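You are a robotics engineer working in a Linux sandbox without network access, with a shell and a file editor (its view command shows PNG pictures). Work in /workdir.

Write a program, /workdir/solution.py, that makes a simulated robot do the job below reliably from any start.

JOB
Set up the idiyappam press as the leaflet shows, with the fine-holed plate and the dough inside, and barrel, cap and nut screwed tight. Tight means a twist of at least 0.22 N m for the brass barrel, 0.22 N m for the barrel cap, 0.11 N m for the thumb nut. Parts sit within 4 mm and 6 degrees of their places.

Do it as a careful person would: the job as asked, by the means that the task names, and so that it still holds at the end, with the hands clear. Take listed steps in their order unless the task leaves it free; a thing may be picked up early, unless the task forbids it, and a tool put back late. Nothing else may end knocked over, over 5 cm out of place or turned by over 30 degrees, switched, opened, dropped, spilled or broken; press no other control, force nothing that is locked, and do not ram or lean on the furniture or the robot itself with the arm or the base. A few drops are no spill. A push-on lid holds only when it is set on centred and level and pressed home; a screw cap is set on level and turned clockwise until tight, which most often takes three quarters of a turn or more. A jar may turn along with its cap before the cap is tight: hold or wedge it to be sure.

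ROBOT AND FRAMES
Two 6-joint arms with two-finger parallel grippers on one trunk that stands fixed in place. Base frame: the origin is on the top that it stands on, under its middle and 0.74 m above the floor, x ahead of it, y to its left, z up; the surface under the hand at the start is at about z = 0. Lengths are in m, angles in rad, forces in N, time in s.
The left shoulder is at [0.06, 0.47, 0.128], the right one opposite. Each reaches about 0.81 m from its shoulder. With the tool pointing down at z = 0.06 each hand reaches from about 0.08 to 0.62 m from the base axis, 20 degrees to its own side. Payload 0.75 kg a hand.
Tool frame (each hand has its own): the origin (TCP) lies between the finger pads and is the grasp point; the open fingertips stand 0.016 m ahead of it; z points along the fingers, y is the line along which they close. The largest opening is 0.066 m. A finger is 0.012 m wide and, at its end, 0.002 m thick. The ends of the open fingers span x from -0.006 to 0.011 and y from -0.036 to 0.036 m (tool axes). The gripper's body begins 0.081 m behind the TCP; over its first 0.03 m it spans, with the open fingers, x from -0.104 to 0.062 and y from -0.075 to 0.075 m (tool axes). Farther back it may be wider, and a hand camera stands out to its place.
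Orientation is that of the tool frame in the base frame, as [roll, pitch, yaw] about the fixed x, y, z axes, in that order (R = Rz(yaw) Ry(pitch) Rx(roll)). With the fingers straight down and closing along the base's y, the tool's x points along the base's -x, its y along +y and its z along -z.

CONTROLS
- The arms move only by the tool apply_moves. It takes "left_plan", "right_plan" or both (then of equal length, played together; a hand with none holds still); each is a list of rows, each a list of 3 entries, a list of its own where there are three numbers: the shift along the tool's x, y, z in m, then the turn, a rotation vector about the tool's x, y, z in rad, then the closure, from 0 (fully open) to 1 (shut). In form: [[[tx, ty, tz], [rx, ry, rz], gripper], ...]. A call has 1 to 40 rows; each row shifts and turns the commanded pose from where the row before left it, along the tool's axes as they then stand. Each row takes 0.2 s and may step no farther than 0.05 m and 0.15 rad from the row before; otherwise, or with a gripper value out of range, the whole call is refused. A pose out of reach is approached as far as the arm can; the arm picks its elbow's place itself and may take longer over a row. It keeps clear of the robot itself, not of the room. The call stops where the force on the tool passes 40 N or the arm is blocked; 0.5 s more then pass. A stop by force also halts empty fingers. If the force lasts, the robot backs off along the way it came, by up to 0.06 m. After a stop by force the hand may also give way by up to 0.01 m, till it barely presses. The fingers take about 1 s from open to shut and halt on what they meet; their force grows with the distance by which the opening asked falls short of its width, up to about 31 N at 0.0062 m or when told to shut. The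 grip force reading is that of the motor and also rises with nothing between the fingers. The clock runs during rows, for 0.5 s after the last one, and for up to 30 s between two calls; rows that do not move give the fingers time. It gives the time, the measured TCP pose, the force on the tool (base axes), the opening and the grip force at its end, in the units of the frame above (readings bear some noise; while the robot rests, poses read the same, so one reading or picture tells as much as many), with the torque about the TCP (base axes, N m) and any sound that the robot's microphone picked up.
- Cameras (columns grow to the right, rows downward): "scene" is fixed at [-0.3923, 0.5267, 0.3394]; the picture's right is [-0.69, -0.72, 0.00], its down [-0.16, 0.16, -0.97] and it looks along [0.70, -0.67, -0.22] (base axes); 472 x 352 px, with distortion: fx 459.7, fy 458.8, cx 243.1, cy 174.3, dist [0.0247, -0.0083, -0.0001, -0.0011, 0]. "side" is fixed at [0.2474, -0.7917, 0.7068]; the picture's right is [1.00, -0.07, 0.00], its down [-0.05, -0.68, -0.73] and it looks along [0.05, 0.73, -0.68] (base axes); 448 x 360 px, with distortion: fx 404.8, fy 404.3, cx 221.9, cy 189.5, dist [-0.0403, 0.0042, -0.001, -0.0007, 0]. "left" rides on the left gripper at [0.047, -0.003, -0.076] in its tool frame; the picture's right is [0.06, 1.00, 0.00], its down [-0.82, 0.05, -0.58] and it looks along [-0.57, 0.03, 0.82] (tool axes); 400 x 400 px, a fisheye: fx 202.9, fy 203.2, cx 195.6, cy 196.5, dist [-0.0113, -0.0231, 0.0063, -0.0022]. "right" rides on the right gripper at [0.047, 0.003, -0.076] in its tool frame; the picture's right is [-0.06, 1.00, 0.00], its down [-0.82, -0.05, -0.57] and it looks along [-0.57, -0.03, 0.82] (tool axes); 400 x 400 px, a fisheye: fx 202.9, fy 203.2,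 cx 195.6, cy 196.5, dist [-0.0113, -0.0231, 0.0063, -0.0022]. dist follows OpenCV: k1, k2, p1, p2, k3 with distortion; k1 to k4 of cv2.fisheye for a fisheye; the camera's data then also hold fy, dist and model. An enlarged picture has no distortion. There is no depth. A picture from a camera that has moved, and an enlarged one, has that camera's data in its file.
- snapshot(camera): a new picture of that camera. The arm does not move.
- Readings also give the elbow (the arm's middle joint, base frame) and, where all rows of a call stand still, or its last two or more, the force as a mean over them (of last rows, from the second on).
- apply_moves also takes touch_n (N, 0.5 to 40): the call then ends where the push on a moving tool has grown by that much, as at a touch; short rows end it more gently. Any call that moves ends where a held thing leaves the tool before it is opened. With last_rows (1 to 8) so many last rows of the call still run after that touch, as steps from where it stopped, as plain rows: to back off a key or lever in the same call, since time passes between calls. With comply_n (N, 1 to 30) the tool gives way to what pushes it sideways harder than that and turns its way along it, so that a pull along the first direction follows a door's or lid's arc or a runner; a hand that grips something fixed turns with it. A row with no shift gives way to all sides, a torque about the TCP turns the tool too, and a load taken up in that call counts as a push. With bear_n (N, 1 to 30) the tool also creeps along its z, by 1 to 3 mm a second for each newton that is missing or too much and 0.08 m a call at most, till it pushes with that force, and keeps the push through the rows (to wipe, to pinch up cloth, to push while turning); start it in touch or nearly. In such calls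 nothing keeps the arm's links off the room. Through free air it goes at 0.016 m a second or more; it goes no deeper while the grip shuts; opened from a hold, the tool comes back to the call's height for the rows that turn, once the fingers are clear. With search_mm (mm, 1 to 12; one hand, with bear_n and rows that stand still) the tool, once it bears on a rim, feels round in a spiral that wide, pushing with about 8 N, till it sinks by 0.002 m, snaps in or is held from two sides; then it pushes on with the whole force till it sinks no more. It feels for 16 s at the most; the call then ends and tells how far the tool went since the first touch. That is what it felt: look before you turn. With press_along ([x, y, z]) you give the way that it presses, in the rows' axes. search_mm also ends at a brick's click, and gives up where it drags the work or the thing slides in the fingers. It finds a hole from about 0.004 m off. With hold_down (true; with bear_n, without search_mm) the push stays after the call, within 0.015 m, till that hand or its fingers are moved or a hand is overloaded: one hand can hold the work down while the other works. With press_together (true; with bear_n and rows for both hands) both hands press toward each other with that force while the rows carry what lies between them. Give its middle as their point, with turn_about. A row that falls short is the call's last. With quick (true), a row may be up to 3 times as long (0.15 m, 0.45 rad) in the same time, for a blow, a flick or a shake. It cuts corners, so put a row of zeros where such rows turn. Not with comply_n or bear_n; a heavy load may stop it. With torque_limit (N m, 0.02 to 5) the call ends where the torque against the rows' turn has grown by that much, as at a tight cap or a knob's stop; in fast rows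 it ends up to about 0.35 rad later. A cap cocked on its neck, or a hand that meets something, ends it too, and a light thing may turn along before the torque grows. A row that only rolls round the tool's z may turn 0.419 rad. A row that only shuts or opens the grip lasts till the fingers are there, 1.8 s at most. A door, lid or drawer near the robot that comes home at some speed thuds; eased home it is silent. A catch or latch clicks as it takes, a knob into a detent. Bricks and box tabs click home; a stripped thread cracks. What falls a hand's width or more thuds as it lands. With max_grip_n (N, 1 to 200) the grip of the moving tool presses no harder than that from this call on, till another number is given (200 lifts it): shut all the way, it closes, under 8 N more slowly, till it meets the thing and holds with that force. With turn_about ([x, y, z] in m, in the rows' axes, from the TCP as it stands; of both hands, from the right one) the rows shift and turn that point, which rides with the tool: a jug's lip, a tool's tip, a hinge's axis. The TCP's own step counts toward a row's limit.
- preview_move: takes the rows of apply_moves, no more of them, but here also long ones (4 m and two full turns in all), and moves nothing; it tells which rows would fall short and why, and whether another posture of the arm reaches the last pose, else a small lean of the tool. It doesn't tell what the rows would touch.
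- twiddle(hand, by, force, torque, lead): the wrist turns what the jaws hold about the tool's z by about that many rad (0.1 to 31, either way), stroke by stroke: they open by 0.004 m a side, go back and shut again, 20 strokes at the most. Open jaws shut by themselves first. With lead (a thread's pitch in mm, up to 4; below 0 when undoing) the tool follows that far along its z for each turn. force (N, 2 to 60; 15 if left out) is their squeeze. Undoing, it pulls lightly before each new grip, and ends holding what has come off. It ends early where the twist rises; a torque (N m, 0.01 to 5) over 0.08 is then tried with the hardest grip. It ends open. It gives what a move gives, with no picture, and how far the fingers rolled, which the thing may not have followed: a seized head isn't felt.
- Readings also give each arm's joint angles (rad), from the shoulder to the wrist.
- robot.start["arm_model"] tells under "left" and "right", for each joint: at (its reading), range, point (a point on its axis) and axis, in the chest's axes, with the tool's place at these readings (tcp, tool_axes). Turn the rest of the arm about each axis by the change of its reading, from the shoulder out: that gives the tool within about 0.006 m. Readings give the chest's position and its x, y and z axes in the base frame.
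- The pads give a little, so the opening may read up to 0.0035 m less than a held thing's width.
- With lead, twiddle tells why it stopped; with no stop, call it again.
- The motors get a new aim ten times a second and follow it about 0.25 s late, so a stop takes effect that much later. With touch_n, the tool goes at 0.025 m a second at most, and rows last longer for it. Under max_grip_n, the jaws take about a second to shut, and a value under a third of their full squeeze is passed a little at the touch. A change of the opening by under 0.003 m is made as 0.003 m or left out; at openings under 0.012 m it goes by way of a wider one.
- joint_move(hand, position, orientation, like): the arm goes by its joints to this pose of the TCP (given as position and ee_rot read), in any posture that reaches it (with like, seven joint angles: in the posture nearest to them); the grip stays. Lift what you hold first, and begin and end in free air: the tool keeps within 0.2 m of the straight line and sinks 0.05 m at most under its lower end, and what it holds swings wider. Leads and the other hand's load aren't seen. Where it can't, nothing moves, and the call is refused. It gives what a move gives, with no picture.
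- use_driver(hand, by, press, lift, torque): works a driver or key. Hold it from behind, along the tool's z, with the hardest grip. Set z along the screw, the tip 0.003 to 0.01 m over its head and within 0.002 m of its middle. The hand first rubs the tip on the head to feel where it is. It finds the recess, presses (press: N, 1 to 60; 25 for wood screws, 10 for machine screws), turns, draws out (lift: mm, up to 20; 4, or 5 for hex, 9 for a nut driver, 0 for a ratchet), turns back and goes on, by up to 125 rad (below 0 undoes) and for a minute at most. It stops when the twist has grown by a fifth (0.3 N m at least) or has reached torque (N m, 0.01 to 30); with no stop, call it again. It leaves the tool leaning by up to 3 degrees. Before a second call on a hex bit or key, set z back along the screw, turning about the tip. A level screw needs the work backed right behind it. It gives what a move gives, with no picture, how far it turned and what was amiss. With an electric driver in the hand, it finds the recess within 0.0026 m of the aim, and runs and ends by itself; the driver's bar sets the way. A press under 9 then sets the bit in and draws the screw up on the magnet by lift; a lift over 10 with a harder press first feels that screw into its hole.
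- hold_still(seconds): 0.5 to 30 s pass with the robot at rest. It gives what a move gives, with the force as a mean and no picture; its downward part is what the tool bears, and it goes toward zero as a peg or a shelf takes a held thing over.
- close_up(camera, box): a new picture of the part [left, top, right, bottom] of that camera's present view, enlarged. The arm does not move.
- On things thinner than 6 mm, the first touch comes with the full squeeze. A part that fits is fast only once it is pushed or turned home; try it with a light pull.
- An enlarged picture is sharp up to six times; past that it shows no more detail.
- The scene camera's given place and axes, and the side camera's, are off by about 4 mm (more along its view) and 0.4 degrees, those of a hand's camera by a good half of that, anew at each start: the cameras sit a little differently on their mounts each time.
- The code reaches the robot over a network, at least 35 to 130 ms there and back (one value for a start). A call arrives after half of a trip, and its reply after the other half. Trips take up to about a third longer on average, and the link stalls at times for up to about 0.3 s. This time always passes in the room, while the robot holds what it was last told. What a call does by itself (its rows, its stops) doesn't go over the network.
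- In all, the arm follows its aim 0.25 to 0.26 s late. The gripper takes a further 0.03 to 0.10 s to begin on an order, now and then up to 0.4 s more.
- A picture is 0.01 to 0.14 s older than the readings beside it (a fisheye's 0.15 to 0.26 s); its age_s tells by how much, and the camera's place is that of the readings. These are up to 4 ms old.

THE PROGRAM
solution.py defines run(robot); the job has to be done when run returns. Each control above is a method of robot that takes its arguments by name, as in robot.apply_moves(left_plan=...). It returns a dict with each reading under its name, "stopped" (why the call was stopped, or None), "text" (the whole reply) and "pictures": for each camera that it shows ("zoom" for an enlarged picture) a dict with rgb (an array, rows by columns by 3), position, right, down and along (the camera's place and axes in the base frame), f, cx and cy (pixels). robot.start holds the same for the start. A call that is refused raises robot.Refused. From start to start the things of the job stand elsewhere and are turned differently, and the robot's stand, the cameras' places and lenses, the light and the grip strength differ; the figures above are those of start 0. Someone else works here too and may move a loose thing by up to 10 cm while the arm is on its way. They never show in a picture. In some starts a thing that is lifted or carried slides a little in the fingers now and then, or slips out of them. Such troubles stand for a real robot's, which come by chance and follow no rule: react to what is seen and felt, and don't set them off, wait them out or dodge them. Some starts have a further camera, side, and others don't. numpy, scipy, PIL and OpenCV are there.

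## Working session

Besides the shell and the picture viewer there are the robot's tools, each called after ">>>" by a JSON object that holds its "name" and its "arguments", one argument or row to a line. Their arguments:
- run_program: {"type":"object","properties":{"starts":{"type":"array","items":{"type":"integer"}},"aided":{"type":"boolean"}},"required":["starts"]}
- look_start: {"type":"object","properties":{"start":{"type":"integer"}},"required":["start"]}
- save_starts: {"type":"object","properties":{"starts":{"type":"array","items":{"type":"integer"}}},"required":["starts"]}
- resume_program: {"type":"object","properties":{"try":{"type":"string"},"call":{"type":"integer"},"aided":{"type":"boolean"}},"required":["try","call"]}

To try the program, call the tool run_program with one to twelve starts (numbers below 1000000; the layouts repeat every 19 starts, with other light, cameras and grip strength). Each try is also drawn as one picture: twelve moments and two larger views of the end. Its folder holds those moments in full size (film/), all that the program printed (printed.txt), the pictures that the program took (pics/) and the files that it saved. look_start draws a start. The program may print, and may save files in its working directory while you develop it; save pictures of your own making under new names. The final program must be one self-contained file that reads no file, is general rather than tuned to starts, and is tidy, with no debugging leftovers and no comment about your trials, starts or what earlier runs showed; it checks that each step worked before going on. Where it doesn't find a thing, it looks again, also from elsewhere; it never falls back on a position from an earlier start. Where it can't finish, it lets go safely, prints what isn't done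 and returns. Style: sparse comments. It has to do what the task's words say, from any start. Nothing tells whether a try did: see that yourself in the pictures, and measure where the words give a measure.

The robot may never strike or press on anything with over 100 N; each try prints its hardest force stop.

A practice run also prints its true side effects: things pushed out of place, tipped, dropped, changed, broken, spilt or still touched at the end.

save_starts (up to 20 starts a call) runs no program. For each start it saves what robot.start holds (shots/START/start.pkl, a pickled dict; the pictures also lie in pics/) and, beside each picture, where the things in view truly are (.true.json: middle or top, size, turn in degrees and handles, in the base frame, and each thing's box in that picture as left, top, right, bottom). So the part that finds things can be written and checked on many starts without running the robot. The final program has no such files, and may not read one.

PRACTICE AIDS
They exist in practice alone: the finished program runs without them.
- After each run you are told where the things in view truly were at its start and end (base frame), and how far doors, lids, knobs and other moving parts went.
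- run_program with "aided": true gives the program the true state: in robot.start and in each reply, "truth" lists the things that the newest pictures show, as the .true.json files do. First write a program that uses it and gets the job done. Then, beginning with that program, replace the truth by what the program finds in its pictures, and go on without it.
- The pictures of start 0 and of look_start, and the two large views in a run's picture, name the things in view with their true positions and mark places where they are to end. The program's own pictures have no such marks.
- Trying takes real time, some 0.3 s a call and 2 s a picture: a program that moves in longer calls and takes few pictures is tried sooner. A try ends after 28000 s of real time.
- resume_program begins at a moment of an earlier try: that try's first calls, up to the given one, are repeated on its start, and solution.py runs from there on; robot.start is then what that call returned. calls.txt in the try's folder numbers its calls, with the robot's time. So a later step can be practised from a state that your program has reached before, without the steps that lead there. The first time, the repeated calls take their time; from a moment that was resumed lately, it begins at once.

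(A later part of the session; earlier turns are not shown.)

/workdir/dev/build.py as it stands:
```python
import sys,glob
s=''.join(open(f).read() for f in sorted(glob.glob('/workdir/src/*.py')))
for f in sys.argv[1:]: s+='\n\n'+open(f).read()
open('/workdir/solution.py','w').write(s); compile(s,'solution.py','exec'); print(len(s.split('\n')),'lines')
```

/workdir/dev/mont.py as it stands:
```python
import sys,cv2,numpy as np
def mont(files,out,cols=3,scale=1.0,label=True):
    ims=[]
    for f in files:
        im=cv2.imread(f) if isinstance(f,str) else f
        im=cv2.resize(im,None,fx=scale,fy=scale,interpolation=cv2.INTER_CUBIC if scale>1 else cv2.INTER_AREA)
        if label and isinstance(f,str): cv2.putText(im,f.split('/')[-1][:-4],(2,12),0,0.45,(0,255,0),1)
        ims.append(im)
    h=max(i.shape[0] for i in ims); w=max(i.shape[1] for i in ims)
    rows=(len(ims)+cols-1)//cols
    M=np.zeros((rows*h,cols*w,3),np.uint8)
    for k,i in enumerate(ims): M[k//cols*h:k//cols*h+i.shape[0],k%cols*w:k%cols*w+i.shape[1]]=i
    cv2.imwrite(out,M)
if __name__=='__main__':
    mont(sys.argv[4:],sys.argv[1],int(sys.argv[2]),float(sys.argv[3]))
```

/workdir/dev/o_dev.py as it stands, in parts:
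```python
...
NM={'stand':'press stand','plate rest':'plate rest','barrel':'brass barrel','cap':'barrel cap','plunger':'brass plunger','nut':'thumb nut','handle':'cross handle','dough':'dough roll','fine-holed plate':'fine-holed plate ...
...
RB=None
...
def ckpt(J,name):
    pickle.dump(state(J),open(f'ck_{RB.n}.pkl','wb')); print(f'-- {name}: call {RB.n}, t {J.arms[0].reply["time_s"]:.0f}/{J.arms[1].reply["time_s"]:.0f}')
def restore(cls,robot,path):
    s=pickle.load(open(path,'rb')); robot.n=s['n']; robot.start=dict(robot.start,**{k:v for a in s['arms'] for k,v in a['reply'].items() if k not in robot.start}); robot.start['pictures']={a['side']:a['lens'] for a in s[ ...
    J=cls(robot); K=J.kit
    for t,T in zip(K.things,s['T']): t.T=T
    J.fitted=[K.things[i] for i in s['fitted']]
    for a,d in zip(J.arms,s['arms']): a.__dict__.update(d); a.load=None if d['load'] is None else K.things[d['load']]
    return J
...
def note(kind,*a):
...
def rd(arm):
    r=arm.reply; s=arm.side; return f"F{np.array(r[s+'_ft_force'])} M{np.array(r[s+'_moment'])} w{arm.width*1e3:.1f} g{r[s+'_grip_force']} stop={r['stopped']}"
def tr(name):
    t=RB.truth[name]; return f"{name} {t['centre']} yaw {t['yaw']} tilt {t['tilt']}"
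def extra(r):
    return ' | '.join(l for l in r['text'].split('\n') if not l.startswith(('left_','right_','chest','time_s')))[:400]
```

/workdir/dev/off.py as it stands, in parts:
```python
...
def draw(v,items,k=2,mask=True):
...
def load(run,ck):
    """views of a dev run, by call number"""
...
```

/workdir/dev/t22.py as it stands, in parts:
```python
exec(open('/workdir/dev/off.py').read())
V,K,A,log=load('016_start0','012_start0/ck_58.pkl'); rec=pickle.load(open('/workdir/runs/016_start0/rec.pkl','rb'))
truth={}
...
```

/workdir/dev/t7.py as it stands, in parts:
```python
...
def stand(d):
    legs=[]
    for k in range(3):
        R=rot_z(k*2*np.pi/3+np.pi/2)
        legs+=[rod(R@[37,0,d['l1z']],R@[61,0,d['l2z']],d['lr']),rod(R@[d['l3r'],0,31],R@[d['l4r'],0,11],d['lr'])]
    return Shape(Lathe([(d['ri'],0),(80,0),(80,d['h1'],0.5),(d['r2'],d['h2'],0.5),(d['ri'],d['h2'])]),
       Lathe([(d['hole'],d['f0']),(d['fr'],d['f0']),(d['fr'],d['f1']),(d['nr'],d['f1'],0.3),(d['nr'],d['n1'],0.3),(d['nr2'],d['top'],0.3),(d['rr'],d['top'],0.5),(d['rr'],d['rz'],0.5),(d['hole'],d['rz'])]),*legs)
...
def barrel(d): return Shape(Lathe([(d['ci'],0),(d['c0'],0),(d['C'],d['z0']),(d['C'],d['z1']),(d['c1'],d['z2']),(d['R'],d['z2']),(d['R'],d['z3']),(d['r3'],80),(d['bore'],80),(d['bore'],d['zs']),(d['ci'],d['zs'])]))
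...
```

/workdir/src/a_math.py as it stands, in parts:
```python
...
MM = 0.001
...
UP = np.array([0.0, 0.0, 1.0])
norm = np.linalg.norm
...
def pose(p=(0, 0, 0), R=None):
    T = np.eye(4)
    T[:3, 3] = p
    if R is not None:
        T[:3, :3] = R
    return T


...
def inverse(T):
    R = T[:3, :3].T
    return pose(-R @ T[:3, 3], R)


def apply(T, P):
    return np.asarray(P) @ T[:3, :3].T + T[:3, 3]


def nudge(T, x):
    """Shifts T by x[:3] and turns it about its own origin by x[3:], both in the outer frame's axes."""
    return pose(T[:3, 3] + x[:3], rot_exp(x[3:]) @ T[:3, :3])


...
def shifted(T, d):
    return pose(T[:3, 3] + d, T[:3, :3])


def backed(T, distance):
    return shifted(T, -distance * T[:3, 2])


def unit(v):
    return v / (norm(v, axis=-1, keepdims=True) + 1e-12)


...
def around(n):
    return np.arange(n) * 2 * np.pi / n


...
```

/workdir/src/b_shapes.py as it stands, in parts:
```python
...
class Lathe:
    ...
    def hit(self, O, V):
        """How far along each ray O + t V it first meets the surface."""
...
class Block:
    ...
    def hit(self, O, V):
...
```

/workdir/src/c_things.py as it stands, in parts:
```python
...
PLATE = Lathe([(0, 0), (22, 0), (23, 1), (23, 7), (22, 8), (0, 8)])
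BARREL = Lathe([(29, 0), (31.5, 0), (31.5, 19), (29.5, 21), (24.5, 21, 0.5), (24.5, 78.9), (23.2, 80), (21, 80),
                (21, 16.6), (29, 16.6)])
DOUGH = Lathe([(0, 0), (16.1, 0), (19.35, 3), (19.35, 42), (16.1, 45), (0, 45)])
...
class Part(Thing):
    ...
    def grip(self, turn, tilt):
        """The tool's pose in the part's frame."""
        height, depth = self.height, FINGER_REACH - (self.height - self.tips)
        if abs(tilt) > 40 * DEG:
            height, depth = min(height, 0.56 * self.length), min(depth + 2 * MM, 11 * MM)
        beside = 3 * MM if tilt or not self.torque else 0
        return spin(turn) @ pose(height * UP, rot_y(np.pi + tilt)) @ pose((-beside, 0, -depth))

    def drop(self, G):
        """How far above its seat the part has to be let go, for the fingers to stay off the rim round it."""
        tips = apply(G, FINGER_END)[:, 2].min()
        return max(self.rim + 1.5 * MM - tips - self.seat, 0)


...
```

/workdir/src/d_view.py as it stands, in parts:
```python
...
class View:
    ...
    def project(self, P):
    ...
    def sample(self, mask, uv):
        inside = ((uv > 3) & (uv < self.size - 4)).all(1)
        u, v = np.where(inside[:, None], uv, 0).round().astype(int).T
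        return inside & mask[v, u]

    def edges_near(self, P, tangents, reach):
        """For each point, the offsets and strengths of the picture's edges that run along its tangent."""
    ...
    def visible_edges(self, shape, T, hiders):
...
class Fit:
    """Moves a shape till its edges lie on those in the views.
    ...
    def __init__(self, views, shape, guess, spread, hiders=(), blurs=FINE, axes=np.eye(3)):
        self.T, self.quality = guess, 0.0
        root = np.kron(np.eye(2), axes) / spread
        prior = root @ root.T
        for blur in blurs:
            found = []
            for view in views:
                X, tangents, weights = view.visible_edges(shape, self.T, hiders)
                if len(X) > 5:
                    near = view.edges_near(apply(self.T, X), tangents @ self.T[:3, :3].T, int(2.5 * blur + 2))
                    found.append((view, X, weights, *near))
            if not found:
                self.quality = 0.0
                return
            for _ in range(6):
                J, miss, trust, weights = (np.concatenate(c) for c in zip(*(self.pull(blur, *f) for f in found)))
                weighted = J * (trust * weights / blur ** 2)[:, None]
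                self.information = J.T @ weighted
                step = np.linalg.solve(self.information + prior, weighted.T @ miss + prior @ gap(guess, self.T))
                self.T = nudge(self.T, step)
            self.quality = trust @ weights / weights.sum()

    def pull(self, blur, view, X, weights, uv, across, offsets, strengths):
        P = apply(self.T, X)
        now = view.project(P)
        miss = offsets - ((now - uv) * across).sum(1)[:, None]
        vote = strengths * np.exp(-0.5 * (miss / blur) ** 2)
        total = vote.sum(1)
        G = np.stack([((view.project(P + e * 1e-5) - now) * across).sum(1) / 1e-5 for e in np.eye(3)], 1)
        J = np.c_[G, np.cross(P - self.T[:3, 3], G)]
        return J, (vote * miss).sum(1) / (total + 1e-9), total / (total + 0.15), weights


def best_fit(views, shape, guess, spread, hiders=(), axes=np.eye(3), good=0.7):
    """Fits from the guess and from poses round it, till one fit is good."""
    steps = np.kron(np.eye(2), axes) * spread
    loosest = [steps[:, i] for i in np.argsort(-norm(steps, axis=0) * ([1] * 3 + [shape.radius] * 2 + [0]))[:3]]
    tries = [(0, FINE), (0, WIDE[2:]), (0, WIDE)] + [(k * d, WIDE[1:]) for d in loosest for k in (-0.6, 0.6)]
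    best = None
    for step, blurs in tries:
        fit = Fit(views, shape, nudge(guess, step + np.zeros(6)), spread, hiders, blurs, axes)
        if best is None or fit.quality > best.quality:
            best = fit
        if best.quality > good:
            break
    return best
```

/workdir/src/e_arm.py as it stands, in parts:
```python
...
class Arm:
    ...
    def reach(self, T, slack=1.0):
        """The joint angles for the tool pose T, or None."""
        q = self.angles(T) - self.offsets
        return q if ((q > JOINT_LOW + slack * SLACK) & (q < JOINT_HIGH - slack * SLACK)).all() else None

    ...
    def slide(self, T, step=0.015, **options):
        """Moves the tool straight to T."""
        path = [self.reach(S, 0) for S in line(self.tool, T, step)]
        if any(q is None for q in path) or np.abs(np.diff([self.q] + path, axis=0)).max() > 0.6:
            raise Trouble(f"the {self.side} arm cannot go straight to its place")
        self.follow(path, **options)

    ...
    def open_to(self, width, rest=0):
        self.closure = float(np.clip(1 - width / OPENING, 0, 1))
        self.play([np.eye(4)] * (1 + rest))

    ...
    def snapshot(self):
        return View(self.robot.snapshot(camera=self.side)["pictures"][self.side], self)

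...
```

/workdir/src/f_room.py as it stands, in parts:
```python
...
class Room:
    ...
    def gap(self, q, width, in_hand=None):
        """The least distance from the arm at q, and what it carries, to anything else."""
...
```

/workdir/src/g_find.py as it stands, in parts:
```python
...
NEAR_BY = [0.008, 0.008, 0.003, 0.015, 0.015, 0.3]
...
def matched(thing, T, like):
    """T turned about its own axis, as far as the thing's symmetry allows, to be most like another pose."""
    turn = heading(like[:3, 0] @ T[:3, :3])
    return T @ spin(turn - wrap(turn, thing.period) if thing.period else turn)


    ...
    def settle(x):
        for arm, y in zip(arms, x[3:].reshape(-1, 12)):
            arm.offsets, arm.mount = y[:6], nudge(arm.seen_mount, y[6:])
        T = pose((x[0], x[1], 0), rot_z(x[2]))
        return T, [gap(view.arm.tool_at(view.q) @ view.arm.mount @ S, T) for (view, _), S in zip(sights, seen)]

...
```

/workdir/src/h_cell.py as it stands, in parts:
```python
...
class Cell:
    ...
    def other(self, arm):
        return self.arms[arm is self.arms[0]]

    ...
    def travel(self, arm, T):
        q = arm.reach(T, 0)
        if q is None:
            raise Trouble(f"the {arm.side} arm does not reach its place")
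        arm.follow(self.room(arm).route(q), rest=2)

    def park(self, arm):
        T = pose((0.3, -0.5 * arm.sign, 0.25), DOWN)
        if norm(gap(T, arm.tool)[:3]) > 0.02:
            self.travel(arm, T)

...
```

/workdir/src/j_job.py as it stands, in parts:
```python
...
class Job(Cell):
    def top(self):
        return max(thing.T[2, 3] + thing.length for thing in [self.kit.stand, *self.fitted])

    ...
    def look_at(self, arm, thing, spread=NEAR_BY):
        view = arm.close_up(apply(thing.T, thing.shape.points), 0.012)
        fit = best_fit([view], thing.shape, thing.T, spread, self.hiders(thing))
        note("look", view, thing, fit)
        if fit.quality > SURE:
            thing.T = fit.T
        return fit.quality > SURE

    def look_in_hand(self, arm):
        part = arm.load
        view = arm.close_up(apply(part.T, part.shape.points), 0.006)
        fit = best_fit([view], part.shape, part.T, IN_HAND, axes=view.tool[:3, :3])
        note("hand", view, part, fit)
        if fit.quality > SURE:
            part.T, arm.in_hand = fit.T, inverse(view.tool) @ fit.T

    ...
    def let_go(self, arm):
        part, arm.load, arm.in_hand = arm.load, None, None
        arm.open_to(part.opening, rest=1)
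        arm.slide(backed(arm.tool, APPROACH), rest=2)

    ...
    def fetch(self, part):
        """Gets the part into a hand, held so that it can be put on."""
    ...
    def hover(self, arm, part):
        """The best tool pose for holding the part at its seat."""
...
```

View /tmp/m.png

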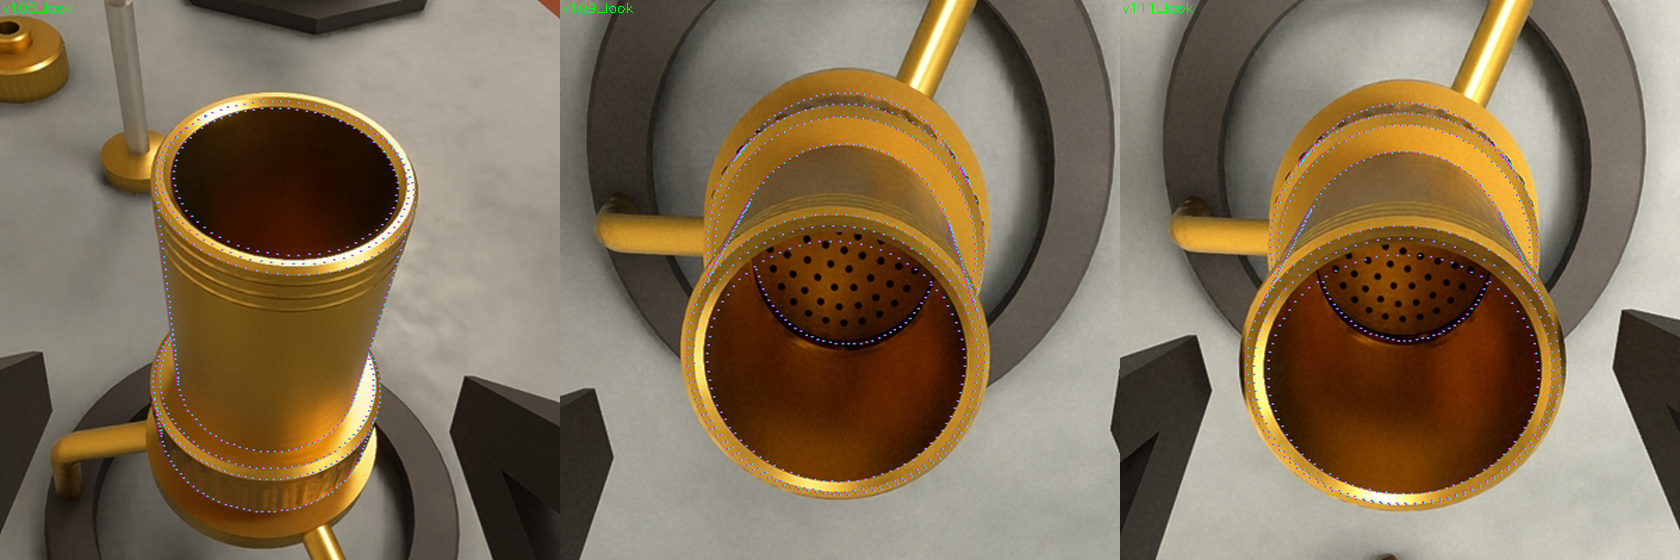

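```bash
cd /workdir && cat > dev/t24.py <<'E'
exec(open('/workdir/dev/off.py').read())
V,K,A,log=load('019_start0','018_start0/ck_105.pkl'); ims=[]
for n in (109,111):
    v=V[n]; B=K.stand.T@pose(0.068*UP)
    f=best_fit([v],K.stand.shape,K.stand.T,NEAR_BY,[(K.barrel.shape,B)]); print('stand',f.quality,f.T[:3,3]*1e3)
    for dz in range(-6,5,1):
        g=Fit([v],K.barrel.shape,f.T@pose((0.068+dz*MM)*UP),[0.002,0.002,0.00001,0.005,0.005,0.1],[(K.stand.shape,f.T)]); print(dz,'%.2f'%g.quality,gap(g.T,f.T)[:5]*[1e3,1e3,1e3,57,57])
        if dz==0: ims.append(draw(v,[(K.barrel.shape,g.T)],2,False))
mont(ims,'/tmp/m.png',2,1)
E
python3 dev/t24.py
```

```text
stand 0.6658826414925494 [289.2  -80.53   0.09]
-6 0.53 [ 0.58 -0.2  62.    0.23  0.13]
-5 0.51 [ 0.53 -0.54 63.   -0.42  0.14]
-4 0.55 [ 0.25 -0.74 64.   -1.12  0.97]
-3 0.27 [ 0.25 -1.04 65.   -0.84  0.39]
-2 0.09 [ 0.51 -0.53 66.   -0.27  0.13]
-1 0.70 [ 0.54 -0.43 67.    0.06 -0.03]
0 0.68 [ 0.45 -0.58 68.    0.08 -0.04]
1 0.59 [ 0.05 -1.04 68.99  0.19 -0.11]
2 0.63 [ 0.09 -1.09 70.    0.08 -0.  ]
3 0.64 [-0.06 -1.25 71.    0.23 -0.04]
4 0.56 [-0.   -1.04 72.    0.42  0.05]
stand 0.710166327064495 [289.52 -80.71   0.21]
-6 0.55 [ 0.5  -0.44 62.   -0.48  0.49]
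-5 0.54 [ 0.39 -0.36 63.   -0.13  0.35]
-4 0.52 [ 0.24 -0.58 64.   -0.16  0.43]
-3 0.56 [ 0.01 -0.52 65.   -0.54  1.04]
-2 0.69 [ 0.53 -0.29 65.99 -0.    0.02]
-1 0.70 [ 0.41 -0.5  66.99  0.08 -0.04]
0 0.70 [ 0.43 -0.51 68.    0.11 -0.07]
1 0.59 [ 0.11 -0.96 69.    0.22 -0.15]
2 0.67 [ 0.05 -1.1  70.    0.36 -0.26]
3 0.39 [ 0.29 -1.31 71.    0.81 -0.63]
4 0.38 [-0.24 -0.63 72.    1.3  -0.26]
```

View /tmp/m.png

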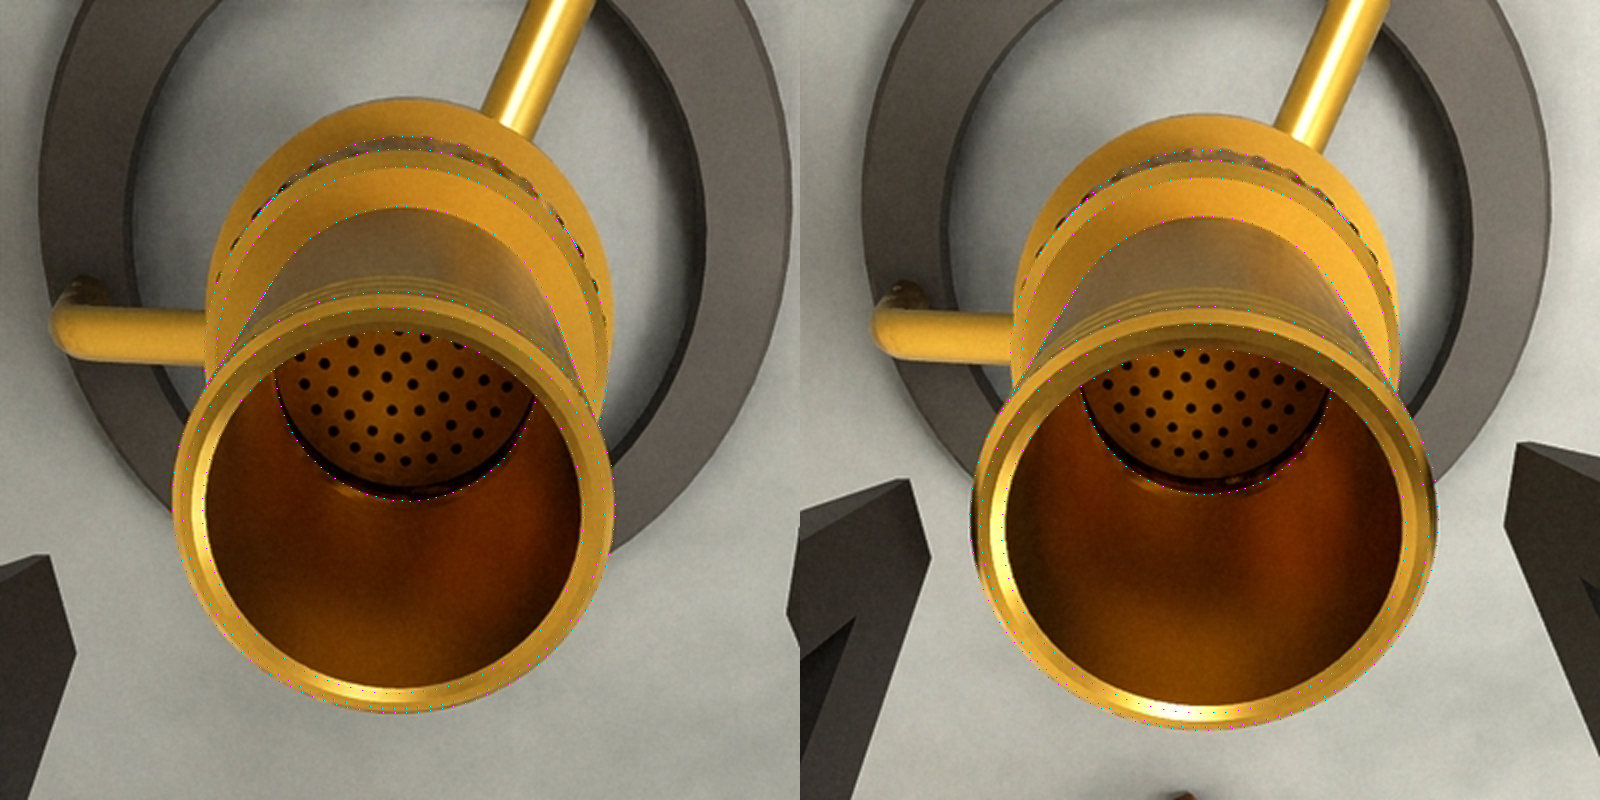

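```bash
cd /workdir && python3 - <<'E'
s=open('/workdir/src/d_view.py').read()
a=s.index("        for blur in blurs:"); b=s.index("def best_fit")
s=s[:a]+'''        for blur in blurs:
            found = [edges for edges in (self.edges(view, shape, hiders, blur) for view in views) if edges]
            if not found:
                self.quality = 0.0
                return
            J, weights, offsets, strengths = (np.concatenate(column) for column in zip(*found))
            step, back = np.zeros(6), gap(guess, self.T)
            for _ in range(8):
                vote = strengths * np.exp(-0.5 * ((offsets - (J @ step)[:, None]) / blur) ** 2)
                total = vote.sum(1)
                trust = weights * total / (total + 0.15)
                weighted = J * trust[:, None] / blur ** 2
                self.information = J.T @ weighted
                wanted = (vote * offsets).sum(1) / (total + 1e-9)
                step = np.linalg.solve(self.information + prior, weighted.T @ wanted + prior @ back)
            self.T, self.quality = nudge(self.T, step), trust.sum() / weights.sum()

    def edges(self, view, shape, hiders, blur):
        """How the shape's visible edge points move across the picture with its pose, and the edges near them."""
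        X, tangents, weights = view.visible_edges(shape, self.T, hiders)
        if len(X) < 6:
            return None
        P = apply(self.T, X)
        uv, across, offsets, strengths = view.edges_near(P, tangents @ self.T[:3, :3].T, int(2.5 * blur + 2))
        G = np.stack([((view.project(P + e * 1e-5) - uv) * across).sum(1) / 1e-5 for e in np.eye(3)], 1)
        return np.c_[G, np.cross(P - self.T[:3, 3], G)], weights, offsets, strengths


'''+s[b:]
open('/workdir/src/d_view.py','w').write(s)
E
cat > dev/t25.py <<'E'
exec(open('/workdir/dev/off.py').read())
def rzmap(vts,shape,rr,zz):
    M=np.zeros((len(zz),len(rr))); W=M+1e-3; a=around(60); E=np.c_[np.cos(a),np.sin(a),0*a]
    for v,T in vts:
        R,Z=np.meshgrid(rr,zz); X=(R[...,None,None]*E+Z[...,None,None]*UP).reshape(-1,3)*MM; t=np.tile(np.cross(UP,E),(R.size,1))
        P=apply(T,X); uv=v.project(P); al=unit(v.project(P+t@T[:3,:3].T*1e-4)-uv); ac=al[:,::-1]*[1,-1]
        d=v.eye-P; ok=v.sample(v.free,uv)&(shape.hit(T,P+unit(d)*0.003,d)>1)
        w=uv.astype(np.float32).reshape(len(zz),-1,2); g=norm(cv2.remap(v.gx,w,None,1).reshape(-1,3)*ac[:,:1]+cv2.remap(v.gy,w,None,1).reshape(-1,3)*ac[:,1:],axis=1)
        M+=(ok*g**2/(g**2+6)).reshape(*R.shape,60).sum(2); W+=ok.reshape(*R.shape,60).sum(2)
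    return M/(W+20)
V,K,A,log=load('019_start0','018_start0/ck_105.pkl'); vts=[]
for n in (109,111):
    v=V[n]; B=K.stand.T@pose(0.068*UP); f=best_fit([v],K.barrel.shape,B,NEAR_BY,[(K.stand.shape,K.stand.T)]); print(f.quality,f.T[:3,3]*1e3); vts.append((v,f.T))
V,K,A,log=load('016_start0','012_start0/ck_58.pkl'); rec=pickle.load(open('/workdir/runs/016_start0/rec.pkl','rb'))
for m,n in rec:
    if m=='barrel': f=best_fit([V[n]],K.barrel.shape,K.barrel.T,NEAR_BY); print(f.quality,f.T[:3,3]*1e3); vts.append((V[n],f.T))
rr=np.arange(19,26.01,0.1); zz=np.arange(83,72,-0.1); M=rzmap(vts,K.barrel.shape,rr,zz)
im=cv2.resize((M/M.max()*255).astype(np.uint8),None,fx=5,fy=5,interpolation=0); im=cv2.applyColorMap(im,cv2.COLORMAP_INFERNO)
for r in range(19,27): cv2.putText(im,str(r),((r-19)*50,12),0,0.4,(255,255,255))
for z in range(73,83): cv2.putText(im,str(z),(0,(83-z)*50+5),0,0.4,(255,255,255))
cv2.imwrite('/tmp/m.png',im)
E
python3 dev/t25.py
```

```text
0.6879531152724846 [289.71 -81.    67.54]
0.7007642058755749 [289.99 -81.09  66.66]
0.7098902000609519 [209.27  99.56  32.59]
0.6787008995655875 [210.27 100.67  32.91]
0.7275005399376576 [210.02 100.39  32.8 ]
0.7330237984493657 [210.   100.39  32.87]
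0.7472228472506637 [209.77 100.27  32.68]
0.7615780128352873 [209.1  100.35  32.79]
0.7729465526842053 [209.5  100.25  32.5 ]
```

View /tmp/m.png

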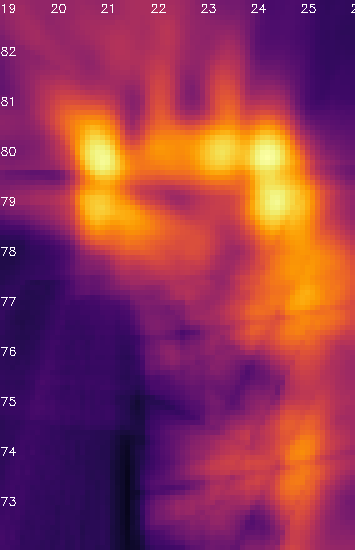

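```bash
cd /workdir && python3 - <<'E'
s=open('/workdir/src/c_things.py').read()
s=s.replace('''(24.5, 78.9), (23.2, 80), (21, 80),
                (21, 16.6), (29, 16.6)])''','''(24.5, 79), (23.5, 80, 0.6),
                (22, 80, 0.6), (21, 79), (21, 16.6), (29, 16.6)])''')
open('/workdir/src/c_things.py','w').write(s)
E
python3 dev/t25.py
cat > dev/o_x.py <<'E'
def axial(J,arm,part,q6=0.0):
    J.park(J.other(arm)); arm.open_to(part.opening)
    opts=[(abs(q[5]-q6),i,G) for i,a in enumerate(around(24)) if (q:=arm.reach(part.T@(G:=part.grip(a,0)))) is not None]
    G=min(opts)[2]; J.travel(arm,backed(part.T@G,0.04))
    for d in (0.02,0):
        b=part.T; J.look_at(arm,part); part.T=matched(part,part.T,b); arm.slide(backed(part.T@G,d),rest=2)
    arm.settle(part.T@G,0.7*MM); note('grip',arm,part,part.T@G); return G
def tw(arm,**k):
    q0=arm.q; z0=arm.tool[2,3]; t0=arm.reply['time_s']; arm.note(RB.twiddle(hand=arm.side,**k)); arm.aim=None
    print('twiddle',k,extra(arm.reply),rd(arm),'dq6 %.2f dz %.1f dt %.0f'%(arm.q[5]-q0[5],(arm.tool[2,3]-z0)*1e3,arm.reply['time_s']-t0)); arm.snapshot()
def over(J,arm,part,host):
    K=J.kit; T,look=J.hover(arm,part); J.travel(arm,look); J.look_in_hand(arm); S=K.stand.T; J.look_at(arm,K.stand); D=K.stand.T@inverse(S); T=D@T
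    for p in J.fitted: p.T=D@p.T
    J.look_at(arm,host,[0.002,0.002,0.002,0.01,0.01,0.2]); c=apply(host.T,host.length*UP); T[:2,3]=c[:2]
    tool=T@inverse(arm.in_hand); rise=J.top()+0.006-part.seat
    arm.settle(shifted(tool,rise*UP),0.5*MM); print('hover miss',gap(T,part.T)*[1e3,1e3,1e3,57,57,57],rd(arm)); ckpt(J,'hover')
    return T
def down(arm,T,h):
    part=arm.load; arm.slide(shifted(T,h*UP)@inverse(arm.in_hand),step=0.002,rest=2,free=False); print('down to %.1f: at'%(h*1e3),gap(part.T,T)[:3]*1e3,rd(arm))
E
cat > dev/o_d.py <<'E'
def go(robot):
    J=restore(Job,robot,'/workdir/runs/019_start0/ck_124.pkl'); K=J.kit; arm=J.arms[1]
    K.barrel.T=K.stand.T@pose(0.06*UP); arm.slide(backed(arm.tool,0.05),rest=2); J.look_at(arm,K.barrel)
    for part in (K.dough,K.plunger):
        arm=J.fetch(part); print(rd(arm),arm.in_hand[:3,3]*1e3,arm.in_hand[:3,2]); T=over(J,arm,part,K.barrel)
        down(arm,T,part.drop(inverse(arm.in_hand))); J.let_go(arm); part.T=T; J.fitted.append(part); J.look_at(arm,part); print(tr(NM[part.name])); ckpt(J,part.name)
    part=K.cap; arm=J.fetch(part); print(rd(arm),arm.in_hand[:3,3]*1e3,arm.in_hand[:3,2]); T=over(J,arm,part,K.plunger)
    for h in (0.065,0.052): down(arm,T,h)
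    J.look_in_hand(arm); print(tr('barrel cap'),tr('brass plunger')); ckpt(J,'cap half')
E
python3 dev/build.py dev/o_dev.py dev/o_x.py dev/o_d.py
```

```text
0.7667719678486367 [289.68 -81.06  67.87]
0.795594626984378 [289.94 -81.22  67.94]
0.7819244778647 [210.22 100.39  32.84]
0.7634195531073258 [210.13 100.28  32.81]
0.7545172695344925 [209.95 100.34  32.82]
0.7358312039622968 [209.94 100.38  32.82]
0.7628053950355412 [209.69 100.19  32.72]
0.7586582434405981 [209.08 100.31  32.76]
0.7719633533315885 [209.49 100.27  32.48]
1409 lines
```

>>> {"name": "resume_program", "arguments": {
  "try": "019_start0",
  "call": 124,
  "aided": true
}}

```text
start 0: the program ran to its end; ended at 348 s after 14 calls; force stops 0; side effects: press dough is still touched; picture: runs/020_start0/film.png
truly, at the start (base frame, m): press stand middle [0.288, -0.08, 0.036], turned -119.0 degrees; fine-holed plate middle [0.416, 0.177, 0.026], turned -92.0 degrees; dough roll middle [0.211, 0.283, 0.027], turned -58.0 degrees; brass plunger middle [0.253, -0.29, 0.053], turned 158.0 degrees; cross handle middle [0.437, -0.178, 0.008], turned -89.0 degrees; brass barrel middle [0.24, 0.124, 0.029], turned 37.0 degrees; barrel cap middle [0.287, -0.397, 0.012], turned 59.0 degrees; thumb nut middle [0.536, -0.312, 0.01], turned -102.0 degrees; slotted plate middle [0.413, 0.097, 0.026], turned -62.0 degrees; plate rest middle [0.416, 0.177, 0.011], turned -92.0 degrees; star plate middle [0.418, 0.257, 0.026], turned -92.0 degrees; leaflet middle [0.645, -0.022, 0.133], turned -84.0 degrees; steel saucer middle [0.211, 0.283, 0.006], turned -58.0 degrees
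truly, at the end (base frame, m): press stand middle [0.288, -0.081, 0.036], turned -119.0 degrees; dough roll middle [0.211, 0.284, 0.027], turned -57.0 degrees; brass plunger middle [0.253, -0.29, 0.053], turned 158.0 degrees; cross handle middle [0.437, -0.178, 0.008], turned -89.0 degrees; brass barrel middle [0.288, -0.081, 0.1], turned -119.0 degrees; barrel cap middle [0.287, -0.397, 0.012], turned 59.0 degrees; thumb nut middle [0.536, -0.312, 0.01], turned -102.0 degrees; steel saucer middle [0.211, 0.283, 0.006], turned -58.0 degrees; star plate middle [0.418, 0.257, 0.026], turned -92.0 degrees; plate rest middle [0.416, 0.177, 0.011], turned -92.0 degrees; slotted plate middle [0.413, 0.097, 0.026], turned -62.0 degrees
 look barrel q0.73 d [-0.1 -1.6 -0.6  0.6  0.3 -0.8] err [ 2.  -0.8  0. ] #127
hop dough left tilt 30 None
 look dough q0.81 d [-0.7  0.7 -1.4 -0.1  0.1  0.1] err [ 1.4  0.8 -1.4] #131
 look dough q0.81 d [ 0.1 -0.1  0.1 -0.  -0.   0.1] err [ 1.5  0.7 -1.3] #133
 grip miss [-0.5  0.3  0.1 -0.1  0.1  0.2]
 look dough q0.82 d [ 0.4  0.1  0.1  0.1  0.  -0. ] err [ 1.9  0.7 -1.2] #137
Traceback (most recent call last):
  File "solution.py", line 1357, in run
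    try: go(RB)
         ~~^^^^
  File "solution.py", line 1404, in go
    arm=J.fetch(part); print(rd(arm),arm.in_hand[:3,3]*1e3,arm.in_hand[:3,2]); T=over(J,arm,part,K.barrel)
  File "solution.py", line 1275, in fetch
    self.pick(arm, part, G)
    ~~~~~~~~~^^^^^^^^^^^^^^
  File "solution.py", line 1245, in pick
    raise Trouble(f"the {part.name} is not between the fingers")
<run_path>.Trouble: the dough is not between the fingers
```

```bash
cd /workdir; ls; ls src dev runs; wc -l src/*.py; cat src/a_math.py src/b_shapes.py
```

```text
dev
pics
runs
shots
solution.py
src
start0
dev:
__pycache__
build.py
cal005.pkl
cal011.pkl
kin0.py
layouts.py
mont.py
o_a.py
o_b.py
o_c.py
o_d.py
o_dev.py
o_log.py
o_survey.py
o_x.py
off.py
t1.py
t10.py
t11.py
t12.py
t13.py
t14.py
t15.py
t16.py
t17.py
t18.py
t19.py
t2.py
t20.py
t21.py
t22.py
t23.py
t24.py
t25.py
t3.py
t4.py
t5.py
t6.py
t7.py
t8.py
t9.py
vis0.py

runs:
002_start0
003_start0
004_start0
005_start0
005_start8
006_start0
007_start0
008_start0
009_start0
009_start8
010_start19
011_start20
011_start22
011_start23
011_start24
011_start26
011_start29
011_start30
011_start34
011_start37
012_start0
013_start0
014_start0
015_start0
016_start0
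017_start0
018_start0
019_start0
020_start0

src:
a_math.py
b_shapes.py
c_things.py
d_view.py
e_arm.py
f_room.py
g_find.py
h_cell.py
i_plan.py
j_job.py
  124 src/a_math.py
  148 src/b_shapes.py
  101 src/c_things.py
  157 src/d_view.py
  144 src/e_arm.py
  117 src/f_room.py
  170 src/g_find.py
  140 src/h_cell.py
   84 src/i_plan.py
  113 src/j_job.py
 1298 total
"""Sets up the idiyappam press: plate, barrel, dough, plunger, cap, handle and nut, in the leaflet's order.

Things are found and measured by fitting their shapes to the hand cameras' pictures. Poses are 4 x 4 matrices in
the base frame, in metres; shapes are written in millimetres.
"""
import itertools

import cv2
import numpy as np
from scipy.optimize import least_squares
from scipy.spatial import KDTree
from scipy.spatial.transform import Rotation

MM = 0.001
DEG = np.pi / 180
UP = np.array([0.0, 0.0, 1.0])
norm = np.linalg.norm


class Trouble(Exception):
    """A step did not work out."""


# ---------------------------------------------------------------- geometry

def rot_x(a):
    c, s = np.cos(a), np.sin(a)
    return np.array([[1, 0, 0], [0, c, -s], [0, s, c]])


def rot_y(a):
    c, s = np.cos(a), np.sin(a)
    return np.array([[c, 0, s], [0, 1, 0], [-s, 0, c]])


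def rot_z(a):
    c, s = np.cos(a), np.sin(a)
    return np.array([[c, -s, 0], [s, c, 0], [0, 0, 1]])


def rot_exp(w):
    return cv2.Rodrigues(np.array(w, float))[0]


def rot_log(R):
    return Rotation.from_matrix(R).as_rotvec()


def pose(p=(0, 0, 0), R=None):
    T = np.eye(4)
    T[:3, 3] = p
    if R is not None:
        T[:3, :3] = R
    return T


def spin(a):
    return pose(R=rot_z(a))


def inverse(T):
    R = T[:3, :3].T
    return pose(-R @ T[:3, 3], R)


def apply(T, P):
    return np.asarray(P) @ T[:3, :3].T + T[:3, 3]


def nudge(T, x):
    """Shifts T by x[:3] and turns it about its own origin by x[3:], both in the outer frame's axes."""
    return pose(T[:3, 3] + x[:3], rot_exp(x[3:]) @ T[:3, :3])


def gap(A, B):
    """The nudge that takes B to A."""
    return np.r_[A[:3, 3] - B[:3, 3], rot_log(A[:3, :3] @ B[:3, :3].T)]


def shifted(T, d):
    return pose(T[:3, 3] + d, T[:3, :3])


def backed(T, distance):
    return shifted(T, -distance * T[:3, 2])


def unit(v):
    return v / (norm(v, axis=-1, keepdims=True) + 1e-12)


def wrap(a, period=2 * np.pi):
    return (a + period / 2) % period - period / 2


def swing(a, b):
    """The least rotation that takes direction a to direction b."""
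    w = np.cross(a, b)
    if norm(w) < 1e-9:
        return np.eye(3) if a @ b > 0 else rot_exp(np.pi * unit(np.cross(a, [0.3, 0.5, 0.8])))
    return rot_exp(unit(w) * np.arctan2(norm(w), a @ b))


def heading(v):
    return np.arctan2(v[1], v[0])


def lean(T):
    return np.arccos(np.clip(T[2, 2], -1, 1))


def apart(A, B):
    return norm(A[:2, 3] - B[:2, 3])


def around(n):
    return np.arange(n) * 2 * np.pi / n


def line(A, B, step):
    """Poses on the straight way from A to B, without A."""
    d = gap(B, A)
    n = int(max(norm(d[:3]) / step, norm(d[3:]) / 0.12)) + 1
    return [nudge(A, d * k / n) for k in range(1, n + 1)]


# ---------------------------------------------------------------- shapes

def segment(a, b, normal, step):
    n = max(2, int(norm(b - a) / step))
    t = (np.arange(n)[:, None] + 0.5) / n
    return a + t * (b - a), np.tile(unit(b - a), (n, 1)), np.tile(normal, (n, 1)), np.ones(n)


def circle(radius, step):
    a = around(max(8, int(2 * np.pi * radius / step)))
    return np.c_[np.cos(a), np.sin(a), 0 * a]


class Lathe:
    """A body of revolution: a closed, anticlockwise outline of (r, z); a third entry weights a faint edge."""

    def __init__(self, outline):
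        self.P = np.array([p[:2] for p in outline], float) * MM
        self.weight = np.array([p[2] if len(p) > 2 else 1.0 for p in outline]) * (self.P[:, 0] > 0)
        self.D = np.roll(self.P, -1, 0) - self.P
        self.N = unit(self.D[:, ::-1] * [1, -1])

    def surface(self, step):
        rings = [p + t * d for p, d in zip(self.P, self.D) for t in np.arange(0, 1, step / norm(d))]
        return np.concatenate([r * circle(r, step) + z * UP for r, z in rings if r > 0])

    def edges(self, eye, step):
        out = []
        corner = unit(self.N + np.roll(self.N, 1, 0))
        for (r, z), (nr, nz), w in zip(self.P, corner, self.weight):
            if w > 0:
                e = circle(r, step)
                out.append((r * e + z * UP, np.cross(UP, e), nr * e + nz * UP, np.full(len(e), w)))
        for (r, z), (dr, dz), (nr, nz) in zip(self.P, self.D, self.N):
            k = (r * nr - nz * (eye[2] - z)) / (nr * np.hypot(eye[0], eye[1]) + 1e-12)
            if nr > 0.2 and abs(k) < 1 and abs(dz) > 2 * MM:
                for a in heading(eye) + np.arccos(k) * np.array([-1, 1]):
                    e = np.array([np.cos(a), np.sin(a), 0])
                    out.append(segment(r * e + z * UP, (r + dr) * e + (z + dz) * UP, nr * e + nz * UP, step))
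        return out

    def hit(self, O, V):
        """How far along each ray O + t V it first meets the surface."""
        first = np.full(len(O), np.inf)
        a0, b0, c0 = (V[:, :2] ** 2).sum(1), (O[:, :2] * V[:, :2]).sum(1), (O[:, :2] ** 2).sum(1)
        for (r, z), (dr, dz) in zip(self.P, self.D):
            if abs(dz) < 1e-7:
                t = (z - O[:, 2]) / (V[:, 2] + 1e-15)
                rr = c0 + t * (2 * b0 + t * a0)
                ok = (t > 0) & (rr >= min(r, r + dr) ** 2) & (rr <= max(r, r + dr) ** 2)
                first = np.where(ok, np.minimum(first, t), first)
            elif r > 0 or dr > 0:
                u, v = r + dr / dz * (O[:, 2] - z), dr / dz * V[:, 2]
                a, b, c = a0 - v * v + 1e-15, b0 - u * v, c0 - u * u
                disc = b * b - a * c
                for t in (-b + np.sqrt(np.maximum(disc, 0)) * np.array([[-1], [1]])) / a:
                    s = (O[:, 2] + t * V[:, 2] - z) / dz
                    first = np.where((disc > 0) & (t > 0) & (s >= 0) & (s <= 1), np.minimum(first, t), first)
        return first


class Block:
    """A box between two corners, with an optional square hole along z."""

    def __init__(self, low, high, hole=0.0):
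        self.low, self.high, self.hole = np.array(low) * MM, np.array(high) * MM, hole * MM

    def surface(self, step):
        ticks = [np.linspace(a, b, int((b - a) / step) + 2) for a, b in zip(self.low, self.high)]
        return np.stack(np.meshgrid(*ticks), -1).reshape(-1, 3)

    def edges(self, eye, step):
        out = []
        boxes = [(self.low, self.high, 1, step)]
        if self.hole:
            h = self.hole / 2
            boxes.append((np.array([-h, -h, self.low[2]]), np.array([h, h, self.high[2]]), -1, step / 2))
        for low, high, side, ds in boxes:
            for axis in range(3):
                for signs in itertools.product((-1, 1), repeat=2):
                    n = np.insert(np.array(signs, float), axis, 0)
                    a, b = np.where(n > 0, high, low), np.where(n < 0, low, high)
                    out.append(segment(a, b, unit(n * [side, side, 1]), ds))
        return out

    def hit(self, O, V):
        V = np.where(np.abs(V) < 1e-9, 1e-9, V)
        a, b = (self.low - O) / V, (self.high - O) / V
        enter, leave = np.maximum(np.minimum(a, b).max(1), 0), np.maximum(a, b).min(1)
        ok = leave > enter
        if self.hole:
            ends = [np.abs((O + t[:, None] * V)[:, :2]).max(1) < self.hole / 2 for t in (enter, leave)]
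            ok &= ~(ends[0] & ends[1])
        return np.where(ok, enter, np.inf)


class Wire:
    """Bare edges from corner to corner."""

    def __init__(self, corners):
        self.corners = np.array(corners) * MM

    def surface(self, step):
        return self.corners

    def edges(self, eye, step):
        return [segment(a, b, UP, step) for a, b in zip(self.corners, self.corners[1:])]

    def hit(self, O, V):
        return np.full(len(O), np.inf)


def rod(a, b, radius):
    a, b = np.array(a, float), np.array(b, float)
    length = norm(b - a)
    return Lathe([(0, 0), (radius, 0, 0), (radius, length, 0), (0, length)]), pose(a * MM, swing(UP, unit(b - a)))


class Shape:
    """Solids, each alone or paired with its pose in the shape's frame."""

    def __init__(self, *solids, grain=9):
        self.solids = [s if isinstance(s, tuple) else (s, np.eye(4)) for s in solids]
        self.pieces = [apply(T, solid.surface(grain * MM)) for solid, T in self.solids]
        self.points = np.concatenate(self.pieces)
        self.middle = (self.points.min(0) + self.points.max(0)) / 2
        self.radius = norm(self.points - self.middle, axis=1).max() + 2 * MM
        self.tree = KDTree(self.points)

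    def edges(self, eye, step):
        """Points, tangents, outward normals and weights of the creases and outlines."""
        parts = []
        for solid, T in self.solids:
            R = T[:3, :3].T
            parts += [(apply(T, p), t @ R, n @ R, w) for p, t, n, w in solid.edges(apply(inverse(T), eye), step)]
        return [np.concatenate(column) for column in zip(*parts)]

    def hit(self, T, O, V):
        """The first hit along each ray, with the shape standing at T."""
        O, V = np.broadcast_to(apply(inverse(T), O), V.shape), V @ T[:3, :3]
        first = np.full(len(V), np.inf)
        near = norm(np.cross(self.middle - O, unit(V)), axis=1) < self.radius
        if near.any():
            first[near] = np.min([solid.hit(apply(inverse(S), O[near]), V[near] @ S[:3, :3])
                                  for solid, S in self.solids], axis=0)
        return first
```

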